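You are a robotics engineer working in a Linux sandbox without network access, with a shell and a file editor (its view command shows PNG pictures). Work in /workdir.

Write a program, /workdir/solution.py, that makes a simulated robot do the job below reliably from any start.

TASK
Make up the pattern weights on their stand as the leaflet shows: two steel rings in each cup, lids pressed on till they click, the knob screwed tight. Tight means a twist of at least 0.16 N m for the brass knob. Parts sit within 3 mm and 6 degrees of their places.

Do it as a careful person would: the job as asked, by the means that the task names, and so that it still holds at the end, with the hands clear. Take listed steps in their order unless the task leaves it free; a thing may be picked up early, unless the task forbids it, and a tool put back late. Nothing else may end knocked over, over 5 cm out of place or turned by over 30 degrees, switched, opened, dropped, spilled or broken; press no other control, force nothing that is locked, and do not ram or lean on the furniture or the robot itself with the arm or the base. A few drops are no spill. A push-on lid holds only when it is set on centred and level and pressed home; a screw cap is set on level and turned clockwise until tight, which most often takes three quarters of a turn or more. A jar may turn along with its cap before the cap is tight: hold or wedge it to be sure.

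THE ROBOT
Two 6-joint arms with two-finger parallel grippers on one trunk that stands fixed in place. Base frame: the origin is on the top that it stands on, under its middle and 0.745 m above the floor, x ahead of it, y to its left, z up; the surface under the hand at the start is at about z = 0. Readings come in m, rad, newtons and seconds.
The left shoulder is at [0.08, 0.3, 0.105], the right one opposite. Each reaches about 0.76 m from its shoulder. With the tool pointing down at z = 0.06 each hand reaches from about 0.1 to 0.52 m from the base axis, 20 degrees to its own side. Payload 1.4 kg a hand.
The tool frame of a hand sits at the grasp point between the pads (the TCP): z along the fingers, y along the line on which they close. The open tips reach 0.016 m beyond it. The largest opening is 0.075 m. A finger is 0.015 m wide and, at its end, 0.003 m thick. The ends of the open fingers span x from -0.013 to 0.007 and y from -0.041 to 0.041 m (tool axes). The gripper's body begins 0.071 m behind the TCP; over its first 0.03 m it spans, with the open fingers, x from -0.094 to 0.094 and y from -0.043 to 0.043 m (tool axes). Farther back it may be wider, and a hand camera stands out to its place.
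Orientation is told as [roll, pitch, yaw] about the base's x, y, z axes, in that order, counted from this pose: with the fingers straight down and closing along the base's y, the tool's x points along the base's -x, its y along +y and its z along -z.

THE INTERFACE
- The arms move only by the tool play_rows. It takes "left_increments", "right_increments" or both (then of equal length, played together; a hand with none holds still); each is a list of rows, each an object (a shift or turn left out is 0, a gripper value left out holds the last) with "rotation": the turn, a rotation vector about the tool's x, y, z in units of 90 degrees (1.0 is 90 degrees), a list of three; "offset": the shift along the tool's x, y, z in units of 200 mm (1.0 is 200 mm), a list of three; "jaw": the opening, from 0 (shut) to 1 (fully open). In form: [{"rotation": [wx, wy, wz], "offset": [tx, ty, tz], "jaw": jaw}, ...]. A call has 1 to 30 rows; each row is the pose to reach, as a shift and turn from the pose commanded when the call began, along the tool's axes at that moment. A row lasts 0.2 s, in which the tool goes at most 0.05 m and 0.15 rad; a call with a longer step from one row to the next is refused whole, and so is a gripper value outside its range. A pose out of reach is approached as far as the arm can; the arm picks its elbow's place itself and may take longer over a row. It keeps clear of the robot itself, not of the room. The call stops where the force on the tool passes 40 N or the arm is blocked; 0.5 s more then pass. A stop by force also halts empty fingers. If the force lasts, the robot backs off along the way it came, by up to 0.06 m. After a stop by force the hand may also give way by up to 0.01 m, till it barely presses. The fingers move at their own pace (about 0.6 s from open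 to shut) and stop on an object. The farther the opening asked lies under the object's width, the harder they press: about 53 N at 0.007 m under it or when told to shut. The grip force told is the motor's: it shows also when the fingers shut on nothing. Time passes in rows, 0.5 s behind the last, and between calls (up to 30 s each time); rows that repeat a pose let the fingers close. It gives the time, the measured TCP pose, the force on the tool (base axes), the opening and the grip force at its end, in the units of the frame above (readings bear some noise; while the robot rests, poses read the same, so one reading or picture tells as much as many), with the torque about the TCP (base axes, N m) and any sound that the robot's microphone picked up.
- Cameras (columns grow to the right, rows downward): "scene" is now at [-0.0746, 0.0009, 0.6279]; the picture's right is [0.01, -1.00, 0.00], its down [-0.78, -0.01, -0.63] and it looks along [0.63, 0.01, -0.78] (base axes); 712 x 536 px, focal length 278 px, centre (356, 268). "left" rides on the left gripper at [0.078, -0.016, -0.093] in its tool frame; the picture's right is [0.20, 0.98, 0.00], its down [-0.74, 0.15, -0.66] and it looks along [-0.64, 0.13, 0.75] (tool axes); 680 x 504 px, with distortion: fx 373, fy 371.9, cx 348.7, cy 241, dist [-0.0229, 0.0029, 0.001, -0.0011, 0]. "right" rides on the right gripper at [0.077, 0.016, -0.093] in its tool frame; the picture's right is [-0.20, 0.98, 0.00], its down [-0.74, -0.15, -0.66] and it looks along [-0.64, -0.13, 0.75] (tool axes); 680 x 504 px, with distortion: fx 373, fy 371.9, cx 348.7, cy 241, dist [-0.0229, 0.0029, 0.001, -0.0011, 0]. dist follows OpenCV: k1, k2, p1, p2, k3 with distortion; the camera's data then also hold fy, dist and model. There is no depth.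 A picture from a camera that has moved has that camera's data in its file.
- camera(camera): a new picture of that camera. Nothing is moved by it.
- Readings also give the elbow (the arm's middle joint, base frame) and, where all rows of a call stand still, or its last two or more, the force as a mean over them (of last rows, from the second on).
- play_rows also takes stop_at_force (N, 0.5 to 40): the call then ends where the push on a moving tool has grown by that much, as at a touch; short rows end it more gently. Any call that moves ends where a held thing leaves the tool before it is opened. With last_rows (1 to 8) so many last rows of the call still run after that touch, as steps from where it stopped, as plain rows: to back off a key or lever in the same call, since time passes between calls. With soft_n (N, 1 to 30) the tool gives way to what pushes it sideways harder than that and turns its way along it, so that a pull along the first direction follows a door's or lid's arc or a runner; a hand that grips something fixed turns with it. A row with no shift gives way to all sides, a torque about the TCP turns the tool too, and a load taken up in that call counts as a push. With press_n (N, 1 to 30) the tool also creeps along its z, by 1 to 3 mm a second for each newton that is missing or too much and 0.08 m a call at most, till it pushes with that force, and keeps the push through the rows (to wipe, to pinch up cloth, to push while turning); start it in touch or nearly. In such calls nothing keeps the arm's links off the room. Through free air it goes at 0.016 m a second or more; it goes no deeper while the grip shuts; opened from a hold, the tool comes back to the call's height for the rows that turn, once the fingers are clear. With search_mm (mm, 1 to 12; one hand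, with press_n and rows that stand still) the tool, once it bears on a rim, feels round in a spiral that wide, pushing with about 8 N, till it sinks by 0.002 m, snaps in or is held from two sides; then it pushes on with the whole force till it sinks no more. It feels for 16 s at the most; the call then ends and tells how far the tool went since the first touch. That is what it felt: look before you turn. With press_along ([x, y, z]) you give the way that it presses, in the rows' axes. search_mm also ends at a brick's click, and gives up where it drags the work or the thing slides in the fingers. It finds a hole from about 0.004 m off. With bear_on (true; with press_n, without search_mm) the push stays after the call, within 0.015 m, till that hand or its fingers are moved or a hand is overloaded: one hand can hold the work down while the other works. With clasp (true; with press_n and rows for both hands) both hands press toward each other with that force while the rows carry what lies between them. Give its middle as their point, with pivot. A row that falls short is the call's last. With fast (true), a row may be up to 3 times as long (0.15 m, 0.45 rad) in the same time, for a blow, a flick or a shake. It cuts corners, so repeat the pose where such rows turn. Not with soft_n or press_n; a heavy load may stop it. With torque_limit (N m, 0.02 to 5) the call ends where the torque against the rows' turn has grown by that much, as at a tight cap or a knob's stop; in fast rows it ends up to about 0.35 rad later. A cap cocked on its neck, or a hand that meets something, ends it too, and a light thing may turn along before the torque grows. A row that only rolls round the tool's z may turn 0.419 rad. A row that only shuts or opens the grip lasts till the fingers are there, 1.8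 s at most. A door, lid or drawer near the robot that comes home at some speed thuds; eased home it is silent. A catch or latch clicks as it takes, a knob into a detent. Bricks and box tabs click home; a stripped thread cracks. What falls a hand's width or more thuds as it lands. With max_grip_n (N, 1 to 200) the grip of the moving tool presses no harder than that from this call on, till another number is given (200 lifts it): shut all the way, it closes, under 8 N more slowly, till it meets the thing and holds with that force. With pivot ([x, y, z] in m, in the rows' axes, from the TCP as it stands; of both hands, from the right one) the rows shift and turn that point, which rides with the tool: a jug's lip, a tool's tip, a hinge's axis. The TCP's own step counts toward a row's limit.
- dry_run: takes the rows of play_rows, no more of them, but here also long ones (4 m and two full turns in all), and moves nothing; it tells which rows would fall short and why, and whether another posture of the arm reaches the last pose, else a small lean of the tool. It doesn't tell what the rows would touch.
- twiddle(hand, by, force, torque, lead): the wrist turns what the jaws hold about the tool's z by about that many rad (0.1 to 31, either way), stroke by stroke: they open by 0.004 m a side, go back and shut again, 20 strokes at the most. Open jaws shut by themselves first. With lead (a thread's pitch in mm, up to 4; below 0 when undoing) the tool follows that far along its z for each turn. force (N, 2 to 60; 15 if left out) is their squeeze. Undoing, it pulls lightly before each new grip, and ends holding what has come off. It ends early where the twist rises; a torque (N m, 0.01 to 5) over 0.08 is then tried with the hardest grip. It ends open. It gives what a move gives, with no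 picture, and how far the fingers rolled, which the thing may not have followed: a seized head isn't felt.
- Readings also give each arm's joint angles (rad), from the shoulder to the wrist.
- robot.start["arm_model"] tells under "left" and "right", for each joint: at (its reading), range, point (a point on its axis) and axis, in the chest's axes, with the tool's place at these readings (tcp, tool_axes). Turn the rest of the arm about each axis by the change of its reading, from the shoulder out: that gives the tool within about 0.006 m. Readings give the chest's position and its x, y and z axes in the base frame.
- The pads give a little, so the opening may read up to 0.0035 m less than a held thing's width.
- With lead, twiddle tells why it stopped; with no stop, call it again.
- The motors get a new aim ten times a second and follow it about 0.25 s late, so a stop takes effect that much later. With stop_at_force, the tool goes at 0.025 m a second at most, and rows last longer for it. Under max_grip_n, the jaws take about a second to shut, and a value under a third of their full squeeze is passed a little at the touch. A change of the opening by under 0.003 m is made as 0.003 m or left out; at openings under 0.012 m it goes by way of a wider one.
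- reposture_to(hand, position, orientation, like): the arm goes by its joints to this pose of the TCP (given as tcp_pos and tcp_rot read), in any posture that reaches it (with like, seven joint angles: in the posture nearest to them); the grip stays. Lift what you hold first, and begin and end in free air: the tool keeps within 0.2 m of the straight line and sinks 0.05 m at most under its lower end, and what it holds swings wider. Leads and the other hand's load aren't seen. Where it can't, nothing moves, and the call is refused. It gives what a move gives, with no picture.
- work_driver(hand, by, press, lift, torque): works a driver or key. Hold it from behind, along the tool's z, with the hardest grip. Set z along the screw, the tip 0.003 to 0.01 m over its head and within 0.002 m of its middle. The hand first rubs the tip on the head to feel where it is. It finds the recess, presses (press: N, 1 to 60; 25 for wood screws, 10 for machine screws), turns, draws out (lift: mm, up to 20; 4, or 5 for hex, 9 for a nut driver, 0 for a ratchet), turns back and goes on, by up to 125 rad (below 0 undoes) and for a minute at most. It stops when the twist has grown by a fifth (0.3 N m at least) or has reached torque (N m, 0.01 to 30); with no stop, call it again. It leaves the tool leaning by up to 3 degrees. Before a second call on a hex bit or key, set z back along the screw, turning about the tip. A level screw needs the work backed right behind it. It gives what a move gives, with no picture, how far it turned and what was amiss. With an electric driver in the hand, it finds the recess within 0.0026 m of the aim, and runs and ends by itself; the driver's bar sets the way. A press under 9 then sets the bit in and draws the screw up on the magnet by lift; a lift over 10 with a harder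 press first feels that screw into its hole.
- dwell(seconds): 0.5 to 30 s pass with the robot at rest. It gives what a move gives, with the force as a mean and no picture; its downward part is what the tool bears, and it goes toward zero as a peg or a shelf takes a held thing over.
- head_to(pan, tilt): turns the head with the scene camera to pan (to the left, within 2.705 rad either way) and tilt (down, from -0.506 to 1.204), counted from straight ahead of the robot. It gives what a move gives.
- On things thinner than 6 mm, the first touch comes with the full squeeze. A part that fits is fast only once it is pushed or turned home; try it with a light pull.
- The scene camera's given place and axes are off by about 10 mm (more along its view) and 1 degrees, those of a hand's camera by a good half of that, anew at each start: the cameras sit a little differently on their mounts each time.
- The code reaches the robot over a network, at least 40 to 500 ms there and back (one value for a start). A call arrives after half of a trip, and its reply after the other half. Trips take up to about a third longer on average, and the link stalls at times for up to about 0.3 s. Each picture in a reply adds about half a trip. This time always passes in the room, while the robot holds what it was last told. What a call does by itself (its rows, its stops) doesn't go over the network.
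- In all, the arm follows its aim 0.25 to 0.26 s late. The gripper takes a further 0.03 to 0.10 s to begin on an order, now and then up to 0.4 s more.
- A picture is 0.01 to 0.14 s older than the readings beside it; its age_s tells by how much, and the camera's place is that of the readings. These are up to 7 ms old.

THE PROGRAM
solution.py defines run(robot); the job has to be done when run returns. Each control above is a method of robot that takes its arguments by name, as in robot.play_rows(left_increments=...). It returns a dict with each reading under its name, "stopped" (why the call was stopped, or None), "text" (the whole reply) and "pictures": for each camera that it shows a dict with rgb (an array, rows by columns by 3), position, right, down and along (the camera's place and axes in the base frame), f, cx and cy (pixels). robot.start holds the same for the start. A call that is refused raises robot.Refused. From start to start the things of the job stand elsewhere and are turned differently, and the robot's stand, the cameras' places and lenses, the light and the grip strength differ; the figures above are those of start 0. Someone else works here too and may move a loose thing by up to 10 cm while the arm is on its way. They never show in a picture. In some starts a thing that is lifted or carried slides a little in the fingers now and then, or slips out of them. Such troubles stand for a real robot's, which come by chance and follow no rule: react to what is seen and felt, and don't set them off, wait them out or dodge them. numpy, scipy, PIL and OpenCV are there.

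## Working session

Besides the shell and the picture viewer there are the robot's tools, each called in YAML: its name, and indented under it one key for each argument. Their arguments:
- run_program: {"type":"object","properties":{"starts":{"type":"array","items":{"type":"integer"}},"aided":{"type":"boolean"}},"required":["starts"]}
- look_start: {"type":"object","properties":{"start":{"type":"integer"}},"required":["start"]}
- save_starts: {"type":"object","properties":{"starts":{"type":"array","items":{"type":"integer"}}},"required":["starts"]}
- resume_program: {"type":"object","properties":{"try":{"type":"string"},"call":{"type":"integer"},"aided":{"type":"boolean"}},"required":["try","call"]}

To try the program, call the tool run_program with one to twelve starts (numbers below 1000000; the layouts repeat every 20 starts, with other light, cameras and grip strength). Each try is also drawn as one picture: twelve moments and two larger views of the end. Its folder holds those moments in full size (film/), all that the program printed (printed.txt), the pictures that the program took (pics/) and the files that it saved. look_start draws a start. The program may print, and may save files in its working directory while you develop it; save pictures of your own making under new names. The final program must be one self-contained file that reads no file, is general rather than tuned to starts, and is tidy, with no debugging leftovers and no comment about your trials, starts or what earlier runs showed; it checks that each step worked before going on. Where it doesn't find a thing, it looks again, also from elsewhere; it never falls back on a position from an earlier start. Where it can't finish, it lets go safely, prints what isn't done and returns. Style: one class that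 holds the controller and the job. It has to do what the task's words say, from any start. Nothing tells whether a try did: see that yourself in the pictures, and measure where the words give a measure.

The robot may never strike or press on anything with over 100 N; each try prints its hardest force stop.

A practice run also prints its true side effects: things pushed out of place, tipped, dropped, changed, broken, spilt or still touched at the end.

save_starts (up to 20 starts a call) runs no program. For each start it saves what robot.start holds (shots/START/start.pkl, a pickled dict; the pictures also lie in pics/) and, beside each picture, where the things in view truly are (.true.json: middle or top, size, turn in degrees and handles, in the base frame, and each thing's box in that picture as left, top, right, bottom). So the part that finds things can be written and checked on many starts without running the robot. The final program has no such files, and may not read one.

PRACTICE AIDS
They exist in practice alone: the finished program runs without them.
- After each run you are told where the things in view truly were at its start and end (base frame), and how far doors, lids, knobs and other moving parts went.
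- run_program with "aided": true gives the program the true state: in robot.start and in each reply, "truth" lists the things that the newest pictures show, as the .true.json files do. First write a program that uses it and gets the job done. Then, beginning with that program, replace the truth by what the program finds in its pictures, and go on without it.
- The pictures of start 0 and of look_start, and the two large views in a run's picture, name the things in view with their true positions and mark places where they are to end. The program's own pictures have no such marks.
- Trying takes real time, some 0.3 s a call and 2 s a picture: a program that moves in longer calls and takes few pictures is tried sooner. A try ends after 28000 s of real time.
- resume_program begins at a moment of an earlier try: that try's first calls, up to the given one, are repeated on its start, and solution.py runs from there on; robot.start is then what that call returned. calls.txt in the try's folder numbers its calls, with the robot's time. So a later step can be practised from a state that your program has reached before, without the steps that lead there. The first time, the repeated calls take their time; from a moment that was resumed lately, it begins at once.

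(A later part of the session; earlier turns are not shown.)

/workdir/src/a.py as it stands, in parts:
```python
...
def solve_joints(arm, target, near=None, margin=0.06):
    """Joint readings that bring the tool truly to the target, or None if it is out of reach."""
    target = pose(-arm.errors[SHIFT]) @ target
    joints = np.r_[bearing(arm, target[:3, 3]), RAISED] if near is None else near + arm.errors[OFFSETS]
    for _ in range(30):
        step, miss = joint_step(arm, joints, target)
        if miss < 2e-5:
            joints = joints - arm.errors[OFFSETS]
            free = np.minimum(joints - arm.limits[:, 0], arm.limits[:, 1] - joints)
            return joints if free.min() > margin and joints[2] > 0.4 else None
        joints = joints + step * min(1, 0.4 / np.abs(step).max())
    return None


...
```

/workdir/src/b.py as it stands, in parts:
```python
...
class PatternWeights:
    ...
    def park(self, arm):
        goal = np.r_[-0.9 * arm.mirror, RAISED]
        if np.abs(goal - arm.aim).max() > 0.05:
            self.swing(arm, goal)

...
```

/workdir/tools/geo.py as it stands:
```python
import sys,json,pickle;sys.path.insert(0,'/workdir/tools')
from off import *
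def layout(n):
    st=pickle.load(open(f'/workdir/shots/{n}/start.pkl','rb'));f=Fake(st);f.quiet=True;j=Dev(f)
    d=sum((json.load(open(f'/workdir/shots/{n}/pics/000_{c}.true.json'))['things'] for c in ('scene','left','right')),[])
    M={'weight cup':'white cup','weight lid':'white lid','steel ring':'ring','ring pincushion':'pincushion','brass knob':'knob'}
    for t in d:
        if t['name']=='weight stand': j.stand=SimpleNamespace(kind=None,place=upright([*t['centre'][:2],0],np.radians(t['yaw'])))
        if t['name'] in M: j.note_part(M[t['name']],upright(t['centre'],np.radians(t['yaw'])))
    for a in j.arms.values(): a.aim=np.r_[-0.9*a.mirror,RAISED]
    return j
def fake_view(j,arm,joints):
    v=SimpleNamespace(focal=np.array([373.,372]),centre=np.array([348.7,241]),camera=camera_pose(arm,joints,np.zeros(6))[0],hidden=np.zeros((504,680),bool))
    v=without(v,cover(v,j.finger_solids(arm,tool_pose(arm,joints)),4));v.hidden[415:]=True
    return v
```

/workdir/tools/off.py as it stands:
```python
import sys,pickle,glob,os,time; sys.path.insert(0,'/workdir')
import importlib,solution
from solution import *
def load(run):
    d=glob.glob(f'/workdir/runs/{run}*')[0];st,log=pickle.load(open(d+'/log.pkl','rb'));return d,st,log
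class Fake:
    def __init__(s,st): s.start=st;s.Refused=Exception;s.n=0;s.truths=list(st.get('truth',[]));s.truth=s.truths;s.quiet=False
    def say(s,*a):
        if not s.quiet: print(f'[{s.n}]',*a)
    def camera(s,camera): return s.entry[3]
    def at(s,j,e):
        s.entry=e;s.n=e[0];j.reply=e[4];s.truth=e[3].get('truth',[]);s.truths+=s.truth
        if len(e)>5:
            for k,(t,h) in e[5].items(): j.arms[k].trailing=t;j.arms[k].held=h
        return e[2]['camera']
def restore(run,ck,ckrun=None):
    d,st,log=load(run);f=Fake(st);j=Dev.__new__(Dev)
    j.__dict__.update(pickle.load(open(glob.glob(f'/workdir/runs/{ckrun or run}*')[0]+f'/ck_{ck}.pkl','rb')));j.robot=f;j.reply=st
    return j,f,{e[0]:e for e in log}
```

```bash
cd /workdir && sed -n '76,96p' runs/039_start13/calls.txt | cut -c1-220; python3 - <<'E'
import sys;sys.path.insert(0,'tools')
from off import *
d,st,log=load('039_start13')
np.set_printoptions(precision=3)
for e in log:
    if 70<e[0]<150: print(e[0],e[2],e[4]['left_joint angles'],e[4]['left_tcp_pos'],e[4]['left_elbow'],e[4]['right_tcp_pos'],e[4]['right_elbow'])
E
```

```text
76 225.5 s play_rows
77 227.9 s play_rows
78 228.4 s camera
79 232.3 s play_rows
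80 236.7 s play_rows
81 238.4 s play_rows
82 240.0 s play_rows
83 240.4 s camera
84 242.8 s play_rows
85 247.8 s play_rows
86 252.8 s play_rows
87 257.7 s play_rows
88 258.2 s camera
89 263.8 s play_rows
90 268.7 s play_rows
91 270.7 s play_rows
92 272.7 s play_rows
93 274.9 s play_rows
94 278.6 s play_rows
95 285.7 s play_rows
96 287.3 s play_rows
78 {'camera': 'left'} [0.693, -0.438, 0.0, 2.012, 1.084, 1.841, 0.55] [0.2524, 0.1692, 0.1726] [-0.0109, 0.3591, 0.3441] [0.2338, -0.5192, 0.2334] [0.027, -0.2589, 0.3589]
83 {'camera': 'right'} [0.902, -0.269, 0.0, 1.681, 1.127, 1.573, -0.002] [0.2352, 0.0786, 0.235] [0.0292, 0.339, 0.3599] [0.2949, -0.1912, 0.0616] [0.04, -0.309, 0.3661]
88 {'camera': 'right'} [0.904, -0.269, 0.0, 1.681, 1.127, 1.573, -0.002] [0.2347, 0.0782, 0.2351] [0.0292, 0.339, 0.3599] [0.2873, -0.1934, 0.0425] [-0.0449, -0.348, 0.3311]
98 {'camera': 'scene'} [0.906, -0.271, 0.0, 1.679, 1.134, 1.576, 0.002] [0.2338, 0.0796, 0.2347] [0.0287, 0.34, 0.3591] [0.2342, -0.5233, 0.2343] [0.03, -0.2611, 0.3599]
100 {'camera': 'left'} [1.154, -0.422, 0.0, 2.046, 1.349, 1.97, 1.223] [0.1595, 0.1407, 0.1507] [0.024, 0.381, 0.3457] [0.2341, -0.5236, 0.2347] [0.03, -0.2611, 0.3599]
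103 {'camera': 'left'} [-0.197, -0.295, 0.0, 1.955, 1.335, 1.11, -1.239] [0.2766, 0.3055, 0.1543] [0.0039, 0.289, 0.3581] [0.2342, -0.524, 0.2355] [0.03, -0.2611, 0.3599]
112 {'camera': 'scene'} [0.899, -0.267, 0.0, 1.684, 1.148, 1.564, -0.01] [0.2321, 0.0824, 0.2313] [0.0288, 0.3391, 0.3599] [0.2368, -0.5217, 0.2355] [0.0301, -0.2621, 0.36]
115 {'camera': 'left'} [1.161, -0.408, 0.0, 2.03, 1.353, 1.972, 1.229] [0.1599, 0.1376, 0.1524] [0.0258, 0.378, 0.3471] [0.2367, -0.522, 0.236] [0.0301, -0.2621, 0.36]
118 {'camera': 'left'} [-0.197, -0.288, 0.0, 1.948, 1.337, 1.11, -1.236] [0.2779, 0.306, 0.155] [0.006, 0.2889, 0.3579] [0.2368, -0.522, 0.2364] [0.0301, -0.2621, 0.36]
127 {'camera': 'scene'} [0.892, -0.267, 0.0, 1.688, 1.143, 1.557, -0.016] [0.2336, 0.0828, 0.2303] [0.0289, 0.3379, 0.3598] [0.2364, -0.5221, 0.2355] [0.03, -0.2622, 0.36]
137 {'camera': 'scene'} [0.89, -0.267, 0.0, 1.689, 1.145, 1.557, -0.017] [0.2335, 0.0831, 0.2295] [0.0289, 0.3379, 0.3598] [0.2365, -0.5186, 0.2352] [0.0279, -0.26, 0.359]
140 {'camera': 'right'} [0.89, -0.267, 0.0, 1.689, 1.145, 1.557, -0.017] [0.2334, 0.0836, 0.2292] [0.0289, 0.3379, 0.3598] [0.2334, -0.1187, 0.1203] [0.0199, -0.333, 0.359]
142 {'camera': 'right'} [0.89, -0.267, 0.0, 1.691, 1.145, 1.555, -0.017] [0.2333, 0.0837, 0.229] [0.0289, 0.3379, 0.3598] [0.1273, -0.0781, 0.1194] [0.045, -0.3719, 0.352]
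148 {'camera': 'right'} [0.89, -0.267, 0.0, 1.691, 1.145, 1.555, -0.017] [0.2332, 0.0839, 0.2288] [0.0289, 0.3379, 0.3598] [0.3102, -0.1168, 0.0625] [0.083, -0.2828, 0.369]
```

View /workdir/runs/039_start13/film.png

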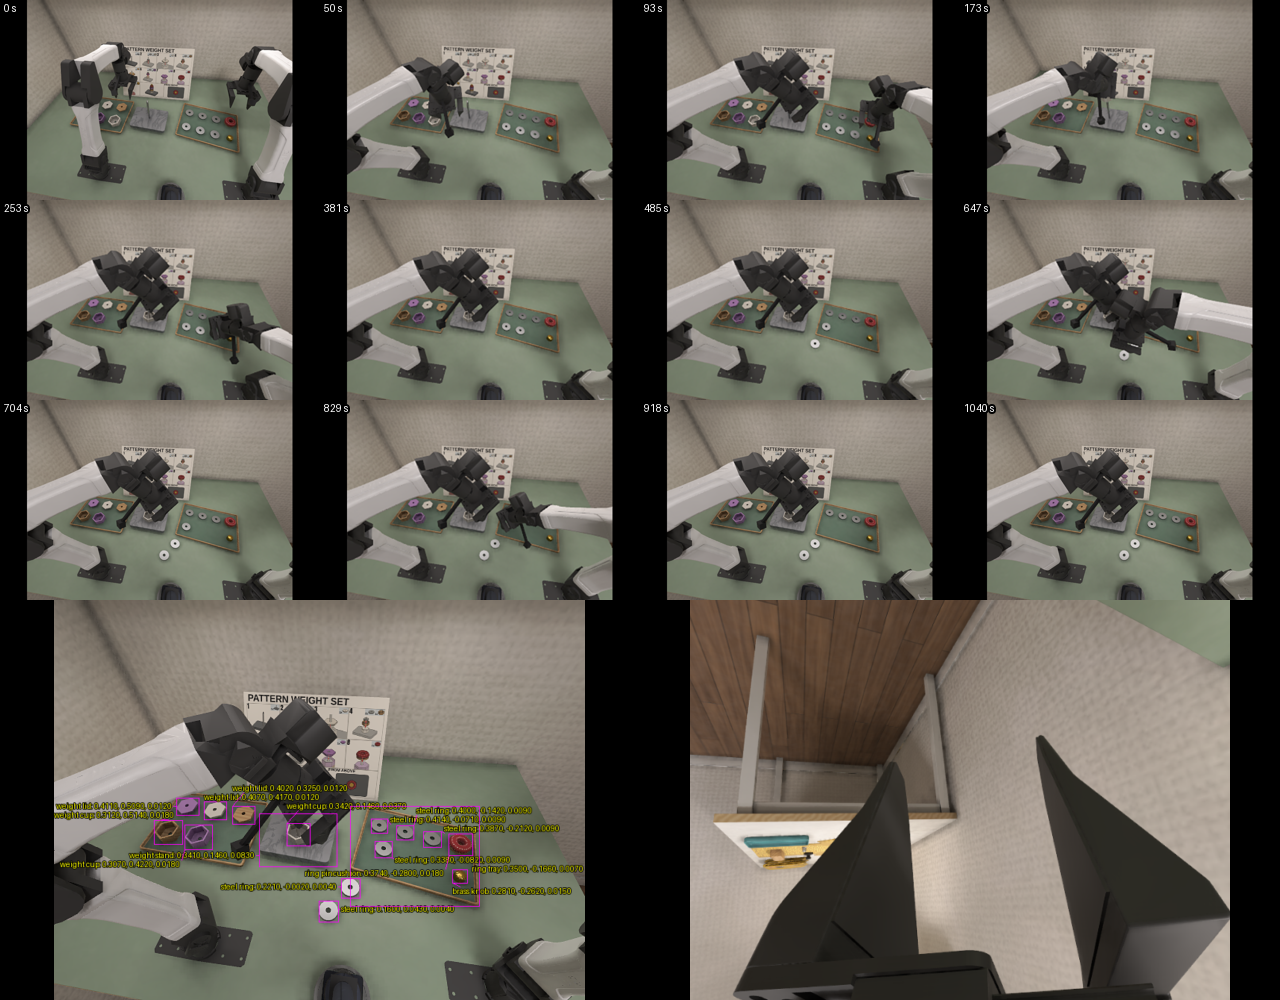

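```bash
cd /workdir && sed -i 's/goal = np.r_\[-0.9 \* arm.mirror, RAISED\]/goal = np.r_[-0.9, RAISED]/' src/b.py && sed -i 's/joints = np.r_\[bearing(arm, target\[:3, 3\]), RAISED\] if near/joints = np.r_[bearing(arm, target[:3, 3]) * arm.mirror, RAISED] if near/' src/a.py && sed -i 's/np.r_\[-0.9\*a.mirror,RAISED\]/np.r_[-0.9,RAISED]/' tools/geo.py && grep -n "RAISED" src/[abc].py | cut -c1-140
for s in 6 9; do echo == $s; grep -v "^ \[" runs/039_start$s/log.txt | sed -n '/checkpoint pincushion/,$p' | grep -v "stroke h\|settle\|hover\|view " | cut -c1-190 | tail -42; done
```

```text
src/a.py:26:RAISED = np.array([-0.27, 1.68, 1.13, 1.57, 0.0])   # joints 2 to 6 with the hand high and near
src/a.py:524:    joints = np.r_[bearing(arm, target[:3, 3]) * arm.mirror, RAISED] if near is None else near + arm.errors[OFFSETS]
src/b.py:174:        up, down = np.r_[start[0], RAISED], np.r_[goal[0], RAISED]
src/b.py:201:        goal = np.r_[-0.9, RAISED]
src/b.py:439:            self.play(arm, self.swing_path(arm, arm.aim, np.r_[arm.aim[0], RAISED]))
== 6
[546]   lower True lag [0.9 1.4 6.8] tip z 165.7 [0.0, 1.6, 2.4]
[548]    set h 55.7 tip [  1.   -1.5 165.4] hh -1.4 Tz 0.02 o 0.0273 s83:-94 c37:-151 c73:-91 c109:149 p144:-18 k173:37
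[549]    back h 77.3 tip [  1.7   2.2 162.4] hh -4.3 Tz -0.38 o 0.0263 s83:-94 c37:-151 c73:-91 c109:149 p144:-18 k171:40
[550]   ! play_rows {} None ['right hand out of reach, approached as far as the arm can: row 26 (row 26: the arm would meet the other arm; short by 0.001 m and 0.052 rad)']
[550]   ~play right 30 from [ 83.2 -12.3 184.6  87.3 127.6 -52.4] to [110.9  -4.4 175.6 100.6 208.6  62.7] off [ -3.7  -5.9   5.6 -10.9 -10.5 -21.6]
[550]    turned h 25.9 tip [  2.9   0.6 162.5] hh -4.2 Tz 0.07 o 0.0263 s83:-94 c37:-151 c73:-91 c109:149 p144:-18 k170:-11
[551]    pulled h 25.4 tip [  2.7   0.3 162.4] hh -4.4 Tz 0.06 o 0.0263 s83:-94 c37:-151 c73:-91 c109:149 p144:-18 k170:-12
[552]   ! play_rows {} None ['right hand out of reach, approached as far as the arm can: row 1 (row 1: the arm would meet the other arm; short by 0.004 m and 0.0 rad)']
[553] checkpoint knob started 1366.3
[556]   ! play_rows {'max_grip_n': 14} None ['right hand out of reach, approached as far as the arm can: row 15 (row 15: the arm would meet the other arm; short by 0.001 m and 0.087 rad)']
[556]   ~play right 19 from [  73.9    6.5  161.4  117.3   97.7 -109.9] to [113.9   4.9 163.4 114.4 219.9  86.8] off [ -6.9 -14.9  17.2 -23.9 -23.3 -47.5]
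[604] checkpoint knob run down 1560.8
[609]   ! play_rows {} None ['right hand out of reach, approached as far as the arm can: row 3 (row 3: the arm would meet the other arm; short by 0.002 m and 0.14 rad)']
[609]   ~play right 10 from [105.7 -11.3 182.5  86.8 193.8  34.4] to [113.9   4.9 163.4 114.4 219.9  86.8] off [ -6.6 -15.   17.9 -26.2 -22.3 -48. ]
[609]    friction [3. 5. 1.]
[612]   ! play_rows {'fast': True} None ['heard: pop']
[612]    tighten h 54.1 tip [  2.6   2.3 162.5]  Tz 0.11 o 0.0261 s83:-94 c37:-156 c73:-97 c109:143 p144:-29 k166:-160
[613]    tighten h 33.0 tip [  3.1   1.  162.5]  Tz 0.08 o 0.026 s83:-94 c37:-156 c73:-97 c108:143 p144:-29 k166:179
[614]   ! play_rows {} None ['heard: snap']
[616]    tighten h 55.5 tip [  2.4   1.9 162.7]  Tz 0.12 o 0.026 s83:-94 c37:-157 c73:-98 c108:142 p143:-31 k166:128
[617]   ! play_rows {'fast': True} None ['heard: pop']
[617]    tighten h 33.7 tip [  2.9   0.9 162.6]  Tz 0.06 o 0.026 s83:-94 c37:-157 c73:-99 c109:141 p143:-34 k166:106
[618]   ! play_rows {} None ['heard: snap']
[620]    tighten h 55.6 tip [  3.2   2.8 161.5]  Tz 0.12 o 0.026 s83:-94 c37:-158 c73:-100 c108:140 p143:-36 k166:56
[621]    tighten h 34.0 tip [  4.    1.5 161.1]  Tz 0.13 o 0.026 s83:-94 c37:-159 c73:-100 c108:139 p143:-38 k166:35
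[624]   ! play_rows {'fast': True} None ['heard: pop, pop, pop']
[624]    tighten h 54.4 tip [  2.9   2.6 162.2]  Tz 0.06 o 0.026 s83:-94 c37:-160 c73:-101 c108:137 p143:-41 k165:-17
[625]   ! play_rows {'fast': True} None ['heard: snap']
[625]    tighten h 33.1 tip [  3.5   1.3 161.8]  Tz 0.06 o 0.026 s83:-94 c37:-160 c73:-101 c108:137 p143:-42 k165:-38
[626]   ! play_rows {} None ['heard: snap, snap']
[628]    tighten h 56.0 tip [  2.6   2.  161.4]  Tz 0.11 o 0.026 s83:-94 c37:-161 c73:-102 c108:136 p143:-44 k165:-87
[629]    tighten h 34.4 tip [  3.2   1.1 161.1]  Tz 0.15 o 0.026 s83:-94 c37:-162 c73:-103 c108:135 p143:-46 k165:-109
[632]    tighten h 54.5 tip [  2.4   1.7 161.2]  Tz 0.11 o 0.026 s83:-94 c37:-163 c73:-104 c108:134 p143:-48 k165:-160
[633]    tighten h 33.6 tip [  2.8   0.7 161.1]  Tz 0.11 o 0.026 s83:-94 c37:-163 c73:-105 c108:134 p143:-49 k165:179
[636]   ! play_rows {'fast': True} None ['heard: pop']
[636]    tighten h 54.8 tip [  2.2   1.9 161.6]  Tz 0.11 o 0.026 s83:-94 c37:-164 c73:-105 c108:133 p143:-50 k165:128
[637]    tighten h 32.2 tip [  2.4   0.4 161.4]  Tz 0.04 o 0.026 s83:-94 c37:-164 c73:-105 c108:133 p142:-50 k165:105
[638]   ! play_rows {} None ['heard: snap']
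[640]    tighten h 55.3 tip [  2.7   2.5 161.3]  Tz 0.15 o 0.0259 s83:-95 c37:-164 c73:-105 c108:133 p142:-50 k165:54
[641]    tighten h 35.6 tip [  3.2   1.4 161.2]  Tz 0.5 o 0.0261 s83:-95 c37:-164 c73:-106 c108:132 p142:-51 k165:37
[646] checkpoint knob 1660.7
[646] end 1660.7 1255.8864393234253
== 9
[496] checkpoint pincushion 1298.1
[496]    fetch knob right [ 224.3 -420.9    4.5] 0.7 -64
[504]   placed [ 222.6 -420.2    7.2] minus true [ 1.6 -3.2]
[505]   grip lag (fwd,left,up) [-1.3 -0.2 -1.7] tip z 10.5 [-0.3, -1.0, 0.3]
[515]   aim [-1.1  2.1 11. ] bias [ 1.5 -1.1  1.4] in_hand [ 7.5  0.4 19.7] true [('stand', 340, -34, 83, -97.0, 0)] [('knob', 338, -32, 186, 5.0, 1)]
[519]   lower True lag [1.2 0.6 7.1] tip z 168.7 [-1.8, -0.8, 1.5]
[520]    set h 43.3 tip [  2.4  -1.8 168.5] hh -1.0 Tz -0.01 o 0.0263 s83:-97 c37:-154 c72:146 c108:-153 p142:-30 k174:5
[521]    back h 63.3 tip [  2.9  -1.1 165.5] hh -3.9 Tz -0.41 o 0.027 s83:-97 c37:-154 c72:146 c108:-153 p142:-30 k171:16
[522]    turned h 3.1 tip [  2.1  -1.8 164.6] hh -4.9 Tz 0.02 o 0.0268 s83:-97 c37:-154 c72:146 c108:-153 p142:-30 k170:-43
[523]    pulled h 3.4 tip [  1.3  -1.5 165.1] hh -4.5 Tz -0.02 o 0.0268 s83:-97 c37:-154 c72:146 c108:-153 p142:-30 k170:-43
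[525] checkpoint knob started 1385.7
[561] checkpoint knob run down 1557.8
[566]    friction [0. 4. 1. 2.]
[569]    tighten h 46.0 tip [  3.   -0.6 162.2]  Tz 0.02 o 0.026 s83:-98 c37:-154 c72:146 c108:-153 p142:-30 k165:-100
[570]    tighten h -5.1 tip [  2.5  -2.2 162.2]  Tz 0.02 o 0.026 s83:-98 c37:-154 c72:146 c108:-153 p142:-30 k165:-151
[573]    tighten h 45.7 tip [  2.5  -1.2 161. ]  Tz 0.02 o 0.0261 s83:-98 c37:-154 c72:146 c108:-153 p142:-30 k165:155
[574]    tighten h -5.1 tip [  1.9  -2.1 161.1]  Tz 0.05 o 0.0261 s83:-98 c37:-154 c72:146 c108:-153 p142:-30 k165:103
[577]    tighten h 45.8 tip [  3.   -0.6 160.9]  Tz 0.06 o 0.026 s83:-98 c37:-154 c72:146 c108:-153 p142:-30 k165:47
[578]    tighten h -2.7 tip [  2.   -2.2 160.9]  Tz 0.26 o 0.027 s83:-98 c37:-154 c72:146 c108:-153 p142:-30 k165:13
[581]    tighten h 74.8 tip [  3.5   1.6 162.4]  Tz 0.43 o 0.0268 s83:-98 c37:-154 c72:146 c108:-153 p142:-30 k165:13
[586] checkpoint knob 1626.7
[586] end 1626.7 1135.4994413852692
```

```bash
cd /workdir && for s in 6 9; do echo == $s; grep -v "^ \[" runs/039_start$s/log.txt | grep "press \|heard\|inspect q\|square\|FAILED\|seek\|checkpoint\|would meet\|~force" | sed 's/\[(.stand[^]]*\]//; s/! play_rows//' | cut -c1-230 | head -64; done
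```

```text
== 6
[37]    {} None ["right hand out of reach, approached as far as the arm can: row 10 (row 10: the arm would meet the robot's body; short by 0.007 m and 0.14 rad)"]
[47] checkpoint calibrated 115.6
[73]    MOUNT FAILED -1.0645771424411854 0.055 
[96]   inspect q 0.88/154 [0.8 0.1 0.6] yaw 3.1 tilt 0.5  [('stand', 248, -24, 83, -94.0, 0), ('cup', 249, -24, 37, -151.0, 0)]
[96] checkpoint white cup 242.1
[124]   inspect q 0.94/145 [ 0.3 -0.  -0.3] yaw 3.1 tilt 0.6  [('stand', 248, -24, 83, -94.0, 0), ('ring', 248, -25, 32, -48.0, 0), ('cup', 249, -25, 37, -151.0, 0)]
[124]   inspect q 1.00/15 [-0.   0.1  0.4] yaw 0.1 tilt 0.0  [('stand', 248, -24, 83, -94.0, 0), ('ring', 248, -25, 32, -48.0, 0), ('cup', 249, -25, 37, -151.0, 0)]
[124] checkpoint ring 297.6
[152]   inspect q 0.94/144 [-0.1  0.3 -0.3] yaw 3.3 tilt 0.7  [('ring', 248, -25, 32, -48.0, 0), ('cup', 249, -25, 37, -151.0, 0), ('ring', 248, -24, 40, -64.0, 0)]
[152]   inspect q 1.00/20 [-0.4  0.5  0.7] yaw 0.5 tilt 0.3  [('ring', 248, -25, 32, -48.0, 0), ('cup', 249, -25, 37, -151.0, 0), ('ring', 248, -24, 40, -64.0, 0)]
[152] checkpoint ring 354.4
[179]   inspect q 0.83/94 [0.1 0.1 2.2] yaw 3.2 tilt 0.4  [('cup', 249, -25, 37, -151.0, 0), ('ring', 248, -24, 40, -64.0, 0), ('lid', 249, -25, 53, -151.0, 0)]
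[179]   press left 0.92 -0.5374508310379875 (19, 22, 25, 28)
[187]    {} None ['heard: snap']
[189] checkpoint white lid 452.5
[212]    MOUNT FAILED -1.0645771424411854 0.0549 
[231]   inspect q 0.99/159 [ 0.3 -0.6  0.3] yaw 3.2 tilt 0.3  [('ring', 248, -24, 40, -64.0, 0), ('lid', 249, -25, 53, -151.0, 0), ('cup', 248, -25, 73, -91.0, 0)]
[231] checkpoint wooden cup 572.8
[261]   inspect q 0.95/144 [ 0.6 -0.1  0.1] yaw 3.1 tilt 0.4  [('lid', 249, -25, 53, -151.0, 0), ('ring', 249, -25, 68, -39.0, 0), ('cup', 249, -25, 73, -91.0, 0)]
[261]   inspect q 1.00/14 [ 0.6 -0.4  0.7] yaw 0.0 tilt 0.2  [('lid', 249, -25, 53, -151.0, 0), ('ring', 249, -25, 68, -39.0, 0), ('cup', 249, -25, 73, -91.0, 0)]
[261] checkpoint ring 637.4
[292]   inspect q 0.97/143 [0.2 0.3 0.2] yaw 2.9 tilt 0.5  [('ring', 249, -25, 68, -39.0, 0), ('cup', 249, -25, 73, -91.0, 0), ('ring', 249, -24, 76, -15.0, 0)]
[292]   inspect q 1.00/21 [ 0.2 -0.   1.2] yaw 0.3 tilt 0.2  [('ring', 249, -25, 68, -39.0, 0), ('cup', 249, -25, 73, -91.0, 0), ('ring', 249, -24, 76, -15.0, 0)]
[292] checkpoint ring 710.7
[322]   inspect q 0.85/95 [ 0.  -0.6  2.4] yaw 3.1 tilt 0.5  [('cup', 248, -25, 73, -91.0, 0), ('ring', 249, -24, 76, -15.0, 0), ('lid', 248, -25, 89, -151.0, 0)]
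[322]   press left 0.6 -1.0374508310379875 (19, 22, 25, 28)
[330]    {} None ['heard: snap']
[332] checkpoint wooden lid 819.4
[363]   inspect q 0.99/160 [-0.2 -1.3  1.3] yaw 3.1 tilt 0.5  [('ring', 249, -24, 76, -15.0, 0), ('lid', 249, -25, 89, -151.0, 0), ('cup', 248, -25, 109, 149.0, 0)]
[363] checkpoint purple cup 904.2
[376]    TAKE FAILED 0.0
[380]    seek ring [ 215.1 -336.7    5.7] 25 [ 208. -324.   16.] [ 212. -486.   16.] [  64. -210.   16.]
[383]    {} None ["right hand out of reach, approached as far as the arm can: row 5 (row 5: the arm would meet the robot's body; short by 0.003 m and 0.052 rad)"]
[415]   inspect q 0.97/144 [ 0.4 -0.2  0.5] yaw 2.8 tilt 0.5  [('lid', 249, -25, 89, -151.0, 0), ('ring', 249, -24, 104, -11.0, 0), ('cup', 249, -25, 109, 149.0, 0)]
[415]   inspect q 1.00/15 [ 0.3 -0.3  1.1] yaw -0.0 tilt 0.0  [('lid', 249, -25, 89, -151.0, 0), ('ring', 249, -24, 104, -11.0, 0), ('cup', 249, -25, 109, 149.0, 0)]
[415] checkpoint ring 1019.9
[447]   inspect q 0.97/144 [ 1.  -0.6  0.5] yaw 2.8 tilt 0.4  [('ring', 249, -24, 104, -11.0, 0), ('cup', 249, -25, 109, 149.0, 0), ('ring', 248, -24, 112, -97.0, 0)]
[447]   inspect q 0.95/20 [ 0.5 -0.3  1.1] yaw -0.3 tilt 0.1  [('ring', 249, -24, 104, -11.0, 0), ('cup', 249, -25, 109, 149.0, 0), ('ring', 248, -24, 112, -97.0, 0)]
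[447] checkpoint ring 1096.6
[480]   inspect q 0.94/109 [ 1.1 -0.2  3. ] yaw 2.9 tilt 0.4  [('cup', 249, -25, 109, 149.0, 0), ('ring', 249, -24, 112, -97.0, 0), ('lid', 249, -25, 124, -151.0, 0)]
[480]   press left 0.6 -1.0374508310379875 (19, 22, 25, 28)
[485]    {} None ['heard: snap']
[487] checkpoint purple lid 1205.1
[519]   inspect q 0.95/65 [ 0.6 -1.3  1.9] yaw -0.6 tilt 0.7  [('ring', 249, -24, 112, -97.0, 0), ('lid', 249, -25, 124, -151.0, 0), ('pincushion', 249, -25, 144, -18.0, 0)]
[519] checkpoint pincushion 1271.6
[550]    {} None ['right hand out of reach, approached as far as the arm can: row 26 (row 26: the arm would meet the other arm; short by 0.001 m and 0.052 rad)']
[552]    {} None ['right hand out of reach, approached as far as the arm can: row 1 (row 1: the arm would meet the other arm; short by 0.004 m and 0.0 rad)']
[553] checkpoint knob started 1366.3
[556]    {'max_grip_n': 14} None ['right hand out of reach, approached as far as the arm can: row 15 (row 15: the arm would meet the other arm; short by 0.001 m and 0.087 rad)']
[604] checkpoint knob run down 1560.8
[609]    {} None ['right hand out of reach, approached as far as the arm can: row 3 (row 3: the arm would meet the other arm; short by 0.002 m and 0.14 rad)']
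[612]    {'fast': True} None ['heard: pop']
[614]    {} None ['heard: snap']
[617]    {'fast': True} None ['heard: pop']
[618]    {} None ['heard: snap']
[624]    {'fast': True} None ['heard: pop, pop, pop']
[625]    {'fast': True} None ['heard: snap']
[626]    {} None ['heard: snap, snap']
[636]    {'fast': True} None ['heard: pop']
[638]    {} None ['heard: snap']
[646] checkpoint knob 1660.7
== 9
[41] checkpoint calibrated 107.7
[42]    seek ring [ 346. -402.   16.] 29 [ 238. -336.   16.] [ 150. -386.   16.] [ 266. -196.   16.]
[68]    MOUNT FAILED -1.1148345861781537 0.0549 
[85]   inspect q 0.84/159 [ 0.2 -0.5  1.2] yaw 3.2 tilt 0.6  [('stand', 340, -34, 83, -97.0, 0), ('cup', 340, -35, 37, -154.0, 0)]
[85] checkpoint white cup 237.3
[89]    TAKE FAILED 0.059
[93]    seek ring [ 343.  -299.2    3.8] 30 [ 308. -270.   16.] [ 266. -196.   16.] [ 492. -216.   16.]
[130]   inspect q 0.94/169 [ 0.9 -0.2 -0.4] yaw 3.8 tilt 0.7  [('stand', 340, -34, 83, -97.0, 0), ('ring', 340, -35, 32, -63.0, 0), ('cup', 340, -35, 37, -154.0, 0)]
[130]   inspect q 1.00/17 [ 0.2 -0.5  1.1] yaw -0.4 tilt 0.0  [('stand', 340, -34, 83, -97.0, 0), ('ring', 340, -35, 32, -63.0, 0), ('cup', 340, -35, 37, -154.0, 0)]
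[130] checkpoint ring 346.1
[156]   inspect q 0.93/153 [ 1.  -1.1  0.2] yaw 3.8 tilt 0.4  [('ring', 340, -35, 32, -63.0, 0), ('cup', 340, -35, 37, -154.0, 0), ('ring', 340, -35, 40, -55.0, 0)]
[156]   inspect q 0.28/43 [ 0.8 -1.6  6.2] yaw 0.9 tilt 1.2  [('ring', 340, -35, 32, -63.0, 0), ('cup', 340, -35, 37, -154.0, 0), ('ring', 340, -35, 40, -55.0, 0)]
[158]   inspect q 0.94/154 [ 0.3 -0.2 -0.5] yaw 3.5 tilt 0.6  [('ring', 340, -35, 32, -63.0, 0), ('cup', 340, -35, 37, -154.0, 0), ('ring', 340, -35, 40, -55.0, 0)]
[158]   inspect q 0.92/25 [ 0.4 -0.2  1.1] yaw 0.4 tilt 0.1  [('ring', 340, -35, 32, -63.0, 0), ('cup', 340, -35, 37, -154.0, 0), ('ring', 340, -35, 40, -55.0, 0)]
[158] checkpoint ring 406.0
[190]   inspect q 0.83/103 [-0.2  0.4  2.6] yaw 3.1 tilt 0.7  [('cup', 340, -35, 37, -154.0, 0), ('ring', 340, -35, 40, -55.0, 0), ('lid', 340, -35, 53, -154.0, 0)]
[190]   press left 0.92 -0.8724279162963045 (19, 22, 25, 28)
[197]    {} None ['heard: snap']
[199] checkpoint white lid 519.1
[231]   inspect q 0.98/166 [-0.6 -0.1 -1.5] yaw 3.1 tilt 0.6  [('ring', 340, -35, 40, -55.0, 0), ('lid', 340, -35, 52, -155.0, 0), ('cup', 340, -34, 72, 146.0, 0)]
[231] checkpoint wooden cup 610.1
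[264]   inspect q 0.94/175 [ 0.3  0.5 -2. ] yaw 3.5 tilt 0.4  [('lid', 340, -35, 52, -155.0, 0), ('ring', 339, -35, 67, -73.0, 0), ('cup', 340, -34, 72, 146.0, 0)]
[264]   inspect q 1.00/20 [0.1 0.  0.5] yaw -0.3 tilt 0.2  [('lid', 340, -35, 52, -155.0, 0), ('ring', 339, -35, 67, -73.0, 0), ('cup', 340, -34, 72, 146.0, 0)]
[264] checkpoint ring 692.6
[295]   inspect q 0.94/173 [ 0.5  0.3 -1.8] yaw 3.4 tilt 0.5  [('ring', 339, -35, 67, -73.0, 0), ('cup', 340, -34, 72, 146.0, 0), ('ring', 339, -35, 75, -3.0, 0)]
[295]   inspect q 1.00/27 [ 0.2 -0.1  1.2] yaw -0.2 tilt 0.3  [('ring', 339, -35, 67, -73.0, 0), ('cup', 340, -34, 72, 146.0, 0), ('ring', 339, -35, 75, -3.0, 0)]
[295] checkpoint ring 776.6
[331]   inspect q 0.77/90 [0.7 1.3 0.4] yaw 4.1 tilt 0.4  [('cup', 340, -34, 72, 146.0, 0), ('ring', 339, -35, 75, -3.0, 0), ('lid', 340, -34, 88, -154.0, 0)]
[331]   press left 0.6 -0.8724279162963045 (19, 22, 25, 28)
[336]    {} None ['heard: snap']
[338] checkpoint wooden lid 898.5
[367]   inspect q 0.97/159 [ 0.1 -0.6 -0.6] yaw 3.1 tilt 0.7  [('ring', 339, -35, 75, -3.0, 0), ('lid', 340, -34, 88, -154.0, 0), ('cup', 339, -35, 108, -154.0, 0)]
[367] checkpoint purple cup 975.6
[398]   inspect q 0.95/171 [ 1.  -0.4 -1.4] yaw 4.5 tilt 0.2  [('lid', 340, -34, 88, -154.0, 0), ('ring', 340, -34, 102, -26.0, 0), ('cup', 340, -35, 108, -153.0, 0)]
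[398]   inspect q 0.94/16 [ 0.2 -0.4  1.7] yaw -0.1 tilt 0.1  [('lid', 340, -34, 88, -154.0, 0), ('ring', 340, -34, 102, -26.0, 0), ('cup', 340, -35, 108, -153.0, 0)]
[398] checkpoint ring 1049.2
[426]   inspect q 0.95/149 [ 1.  -0.5 -1.1] yaw 4.2 tilt 0.2  [('ring', 340, -34, 102, -26.0, 0), ('cup', 340, -35, 108, -153.0, 0), ('ring', 340, -35, 110, -26.0, 0)]
[426]   inspect q 1.00/25 [ 1.  -1.2  1.1] yaw -0.8 tilt 0.4  [('ring', 340, -34, 102, -26.0, 0), ('cup', 340, -35, 108, -153.0, 0), ('ring', 340, -35, 110, -26.0, 0)]
[426] checkpoint ring 1114.9
[458]   inspect q 0.96/131 [-0.1  1.3  1.3] yaw 3.9 tilt 0.4  [('cup', 340, -35, 108, -153.0, 0), ('ring', 340, -35, 110, -26.0, 0), ('lid', 340, -35, 123, -154.0, 0)]
[458]   press left 0.6 -0.8724279162963045 (19, 22, 25, 28)
[464]    {} None ['heard: snap']
[466] checkpoint purple lid 1223.8
[496]   inspect q 0.86/71 [ 0.2 -1.3 -0. ] yaw 0.9 tilt 0.4  [('ring', 340, -35, 110, -26.0, 0), ('lid', 340, -35, 122, -153.0, 0), ('pincushion', 340, -34, 142, -30.0, 0)]
[496] checkpoint pincushion 1298.1
[525] checkpoint knob started 1385.7
[561] checkpoint knob run down 1557.8
[586] checkpoint knob 1626.7
```

```bash
cd /workdir && for s in 6 9; do echo == $s; grep -v "^ \[" runs/039_start$s/log.txt | grep -A4 "press " | sed 's/\[(.stand[^]]*\]//; s/! play_rows//' | cut -c1-150; done; sed -n '180,190p' runs/039_start6/calls.txt;  sed -n '191,200p' runs/039_start9/calls.txt; ls runs/039_start9; cat runs/039_start9/printed.txt | tail -5; python3 - <<'E'
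import sys;sys.path.insert(0,'tools')
from off import *
d,st,log=load('039_start9')
for e in log[-3:]: print(e[0],[t for t in e[3]['truth'] if 'lid' in t['name'] or 'knob' in t['name']][:4])
E
```

```text
== 6
[179]   press left 0.92 -0.5374508310379875 (19, 22, 25, 28)
[185]   settle 3 [ 0.5 -0.   1.3]
[187]    {} None ['heard: snap']
[189] checkpoint white lid 452.5
[189]    fetch wooden cup left [212.  350.7   5. ] 0.62 -64
--
[322]   press left 0.6 -1.0374508310379875 (19, 22, 25, 28)
[328]   settle 3 [ 0.1 -1.4 -0.1]
[330]    {} None ['heard: snap']
[332] checkpoint wooden lid 819.4
[332]    fetch purple cup left [205.5 258.5   5. ] 0.7 56
--
[480]   press left 0.6 -1.0374508310379875 (19, 22, 25, 28)
[483]   settle 1 [ 0.2 -0.6  0. ]
[485]    {} None ['heard: snap']
[487] checkpoint purple lid 1205.1
[487]    fetch pincushion right [ 298.8 -420.2    4.1] 0.7 -27
== 9
[190]   press left 0.92 -0.8724279162963045 (19, 22, 25, 28)
[195]   settle 3 [-0.3  0.6 -1.9]
[197]    {} None ['heard: snap']
[199] checkpoint white lid 519.1
[199]    fetch wooden cup left [222.2 335.3   5. ] 0.76 75
--
[331]   press left 0.6 -0.8724279162963045 (19, 22, 25, 28)
[335]   settle 2 [-0.6  0.2 -1.4]
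[336]    {} None ['heard: snap']
[338] checkpoint wooden lid 898.5
[338]    fetch purple cup left [246.4 246.1   5. ] 0.7 15
--
[458]   press left 0.6 -0.8724279162963045 (19, 22, 25, 28)
[462]   settle 1 [0.5 1.7 0. ]
[464]    {} None ['heard: snap']
[466] checkpoint purple lid 1223.8
[466]    fetch pincushion right [ 316.1 -437.6    4.3] 0.7 -28
180 425.8 s play_rows
181 427.4 s play_rows
182 429.2 s play_rows
183 433.9 s play_rows
184 438.6 s play_rows
185 443.2 s play_rows
186 444.9 s play_rows
187 449.4 s play_rows
188 450.6 s play_rows
189 452.5 s play_rows
190 459.3 s play_rows
191 492.9 s play_rows
192 494.9 s play_rows
193 499.7 s play_rows
194 504.5 s play_rows
195 509.3 s play_rows
196 511.1 s play_rows
197 515.7 s play_rows
198 517.1 s play_rows
199 519.1 s play_rows
200 526.0 s play_rows
calls.txt
ck_130.pkl
ck_158.pkl
ck_199.pkl
ck_231.pkl
ck_264.pkl
ck_295.pkl
ck_338.pkl
ck_367.pkl
ck_398.pkl
ck_41.pkl
ck_426.pkl
ck_466.pkl
ck_496.pkl
ck_525.pkl
ck_561.pkl
ck_586.pkl
ck_85.pkl
film
film.png
log.pkl
log.txt
o009.jpg
o012.jpg
o014.jpg
o016.jpg
o018.jpg
o020.jpg
o022.jpg
o026.jpg
o029.jpg
o031.jpg
o033.jpg
o035.jpg
o037.jpg
o040.jpg
o050.jpg
o054.jpg
o064l.jpg
o064r.jpg
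o075l.jpg
o075r.jpg
o085i.jpg
o089.jpg
o104.jpg
o107.jpg
o117l.jpg
o117r.jpg
o130i.jpg
o133.jpg
o136.jpg
o146l.jpg
o146r.jpg
o156i.jpg
o158i.jpg
o163.jpg
o166.jpg
o175l.jpg
o175r.jpg
o179l.jpg
o179r.jpg
o190i.jpg
o203.jpg
o207.jpg
o217l.jpg
o217r.jpg
o231i.jpg
o237.jpg
o242.jpg
o251l.jpg
o251r.jpg
o264i.jpg
o267.jpg
o272.jpg
o282l.jpg
o282r.jpg
o295i.jpg
o300.jpg
o303.jpg
o312l.jpg
o312r.jpg
o317l.jpg
o317r.jpg
o331i.jpg
o341.jpg
o345.jpg
o354l.jpg
o354r.jpg
o367i.jpg
o372.jpg
o375.jpg
o385l.jpg
o385r.jpg
o398i.jpg
o402.jpg
o407.jpg
o417l.jpg
o417r.jpg
o426i.jpg
o431.jpg
o436.jpg
o446l.jpg
o446r.jpg
o458i.jpg
o471.jpg
o475.jpg
o484l.jpg
o484r.jpg
o496i.jpg
o499.jpg
o504.jpg
o515l.jpg
o515r.jpg
pics
printed.txt
solution.py
504 [{'name': 'weight lid', 'centre': [0.34, -0.035, 0.052], 'size': [0.056, 0.065, 0.014], 'yaw': -154.0, 'tilt': 0, 'foot_top_z': [0.045, 0.059]}, {'name': 'weight lid', 'centre': [0.34, -0.034, 0.087], 'size': [0.056, 0.065, 0.014], 'yaw': -154.0, 'tilt': 0, 'foot_top_z': [0.08, 0.094]}, {'name': 'weight lid', 'centre': [0.34, -0.035, 0.122], 'size': [0.056, 0.065, 0.014], 'yaw': -153.0, 'tilt': 0, 'foot_top_z': [0.115, 0.129]}, {'name': 'brass knob', 'centre': [0.221, -0.417, 0.015], 'size': [0.028, 0.027, 0.02], 'yaw': -102.0, 'tilt': 0, 'foot_top_z': [0.005, 0.025]}]
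514 [{'name': 'weight lid', 'centre': [0.34, -0.035, 0.052], 'size': [0.056, 0.065, 0.014], 'yaw': -154.0, 'tilt': 0, 'foot_top_z': [0.045, 0.059]}, {'name': 'weight lid', 'centre': [0.34, -0.034, 0.087], 'size': [0.056, 0.065, 0.014], 'yaw': -154.0, 'tilt': 0, 'foot_top_z': [0.08, 0.094]}, {'name': 'weight lid', 'centre': [0.34, -0.035, 0.122], 'size': [0.056, 0.065, 0.014], 'yaw': -153.0, 'tilt': 0, 'foot_top_z': [0.115, 0.129]}, {'name': 'brass knob', 'centre': [0.338, -0.032, 0.186], 'size': [0.028, 0.027, 0.02], 'yaw': 5.0, 'tilt': 1, 'foot_top_z': [0.175, 0.196]}]
515 [{'name': 'weight lid', 'centre': [0.34, -0.035, 0.052], 'size': [0.056, 0.065, 0.014], 'yaw': -154.0, 'tilt': 0, 'foot_top_z': [0.045, 0.059]}, {'name': 'weight lid', 'centre': [0.34, -0.034, 0.087], 'size': [0.056, 0.065, 0.014], 'yaw': -154.0, 'tilt': 0, 'foot_top_z': [0.08, 0.094]}, {'name': 'weight lid', 'centre': [0.34, -0.035, 0.122], 'size': [0.056, 0.065, 0.014], 'yaw': -153.0, 'tilt': 0, 'foot_top_z': [0.115, 0.129]}, {'name': 'brass knob', 'centre': [0.338, -0.032, 0.186], 'size': [0.028, 0.027, 0.02], 'yaw': 5.0, 'tilt': 1, 'foot_top_z': [0.175, 0.196]}]
```

```bash
cd /workdir && f() { grep -v "^ \[" runs/039_start$1/log.txt | awk -F'[][]' -v a=$2 -v b=$3 '$2>=a && $2<=b' | sed 's/ true \[.*//; s/! play_rows//' | cut -c1-200; echo; }; f 6 58 86; f 6 363 377;  f 9 60 76; f 9 85 90
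```

```text
[59]   settle 1 [-0.1  0.7 -0.4]
[60]   grip lag (fwd,left,up) [ 0.8  0.9 -1.8] tip z 20.7 [-0.2, 0.1, 0.7]
[67]   settle 1 [ 1.  -2.1  0.3]
[69]   view left q 0.82/222 0.81/59 d [ 1.3 -2.   9.9] stand [ 0.8 -1.4  1.6] tilt 1.2
[69]   view right q 0.70/96 0.91/182 d [ 0.3 -3.1 11.5] stand [-0.3  0.6  1.5] tilt 1.0
[69]   aim [ 0.7 -0.9 10.7] bias [-0.3 -1.6  1.5] in_hand [17.6 -0.7 25.2]
[71]   settle 2 [0.4 0.9 0.2]
[72]   lower True lag [ 0.3 -0.9 -0.9] tip z 170.9 [0.4, -1.1, 0.0]
[73]   lower True lag [-0.5  0.3  8.3] tip z 167.2 [-0.5, 2.7, 3.7]
[73]    MOUNT FAILED -1.0645771424411854 0.055 [('stand', 248, -24, 83, -94.0, 0), ('cup', 249, -25, 165, -151.0, 2)]
[81]   settle 2 [-0.1  0.7 -2.8]
[83]   view left q 0.79/222 0.83/58 d [-0.8  2.2  7.7] stand [ 0.6 -0.8  2.1] tilt 0.9
[83]   view right q 0.84/101 0.97/182 d [-1.7  3.4  8.7] stand [-0.1 -0.3  1.1] tilt 1.8
[83]   aim [-1.7  3.6  8.4] bias [ 0.3 -1.3  2.1] in_hand [17.8 -0.1 25.3]
[84]   settle 1 [ 0.1 -0.4 -0.1]
[86]   view left q 0.76/225 0.81/58 d [ 0.4 -2.  11. ] stand [ 1.6 -0.6  2.2] tilt 0.2
[86]   view right q 0.71/101 0.96/182 d [-0.6 -1.4 11.9] stand [-0.1 -0.3  1.2] tilt 0.5
[86]   aim [-0.4 -0.7 11.5] bias [ 0.9 -1.   2.4] in_hand [17.8 -0.  25.4]

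[363]   inspect q 0.99/160 [-0.2 -1.3  1.3] yaw 3.1 tilt 0.5 [('stand', 248, -24, 83, -94.0, 0)] [('ring', 249, -24, 76, -15.0, 0), ('lid', 249, -25, 89, -151.0, 0), ('cup', 248, -25, 109, 149.0, 0)]
[363] checkpoint purple cup 904.2
[363]    fetch ring right [ 215. -337.    5.] 0.7 -68
[368]   hover ring q 0.81 [0.6 0.8 1.1] blend [0.7 0.  0.1]
[372]   settle 3 [ 0.2 -0.8  1.3]
[373]   hover ring q 0.64 [-1.2 -0.1  0.5] blend [-1.  -0.5  0.3]
[373]   placed [ 215.1 -336.7    5.7] minus
[374]   grip lag (fwd,left,up) [-0.6 -1.   0.1] tip z 5.8 [0.4, 1.6, 5.7]
[376]    {} stopped in row 5 (right hand): the held thing left the tool; the commanded pose is now the measured one []
[376]    TAKE FAILED 0.0

[62]   settle 2 [-0.8 -0.8 -1.5]
[64]   view left q 0.79/216 0.91/56 d [-0.4 -4.2  3. ] stand [ 0.5 -0.5  3.1] tilt 4.1
[64]   view right q 0.84/120 0.96/173 d [-1.1 -1.5  5.1] stand [-0.8  0.1  0.4] tilt 3.6
[64]   aim [-1.6 -1.4  4.6] bias [-1.1  1.5  3. ] in_hand [19.7 -1.2 27.5]
[66]   settle 2 [-0.4 -0.2 -0.2]
[67]   lower True lag [-0.2  0.3 -1.3] tip z 174.9 [1.0, -1.5, -0.3]
[68]   lower True lag [-0.3  0.1  7.4] tip z 170.7 [-1.3, 2.2, 3.6]
[68]    MOUNT FAILED -1.1148345861781537 0.0549 [('stand', 340, -34, 83, -97.0, 0), ('cup', 340, -35, 165, -154.0, 3)]
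[73]   settle 1 [-0.1 -0.8  0.5]
[75]   view left q 0.69/214 0.73/59 d [-0.6  0.3 11.7] stand [ 1.7 -1.4  2.3] tilt 0.1
[75]   view right q 0.79/111 0.94/205 d [-0.3  2.4 12.6] stand [-0.9 -0.9  1.2] tilt 1.0
[75]   aim [-0.9  1.3 12.5] bias [-1.3  1.7  2.6] in_hand [19.8 -1.2 28. ]
[76]   settle 1 [ 0.7 -0.  -0.2]

[85]   inspect q 0.84/159 [ 0.2 -0.5  1.2] yaw 3.2 tilt 0.6 [('stand', 340, -34, 83, -97.0, 0)] [('stand', 340, -34, 83, -97.0, 0), ('cup', 340, -35, 37, -154.0, 0)]
[85] checkpoint white cup 237.3
[85]    fetch ring right [ 343.  -299.2    3.8] 0.7 0
[89]   hover ring q 0.03 [10.   1.5 -0.2] blend [6.7 1.7 2.3]
[89]    TAKE FAILED 0.059
```

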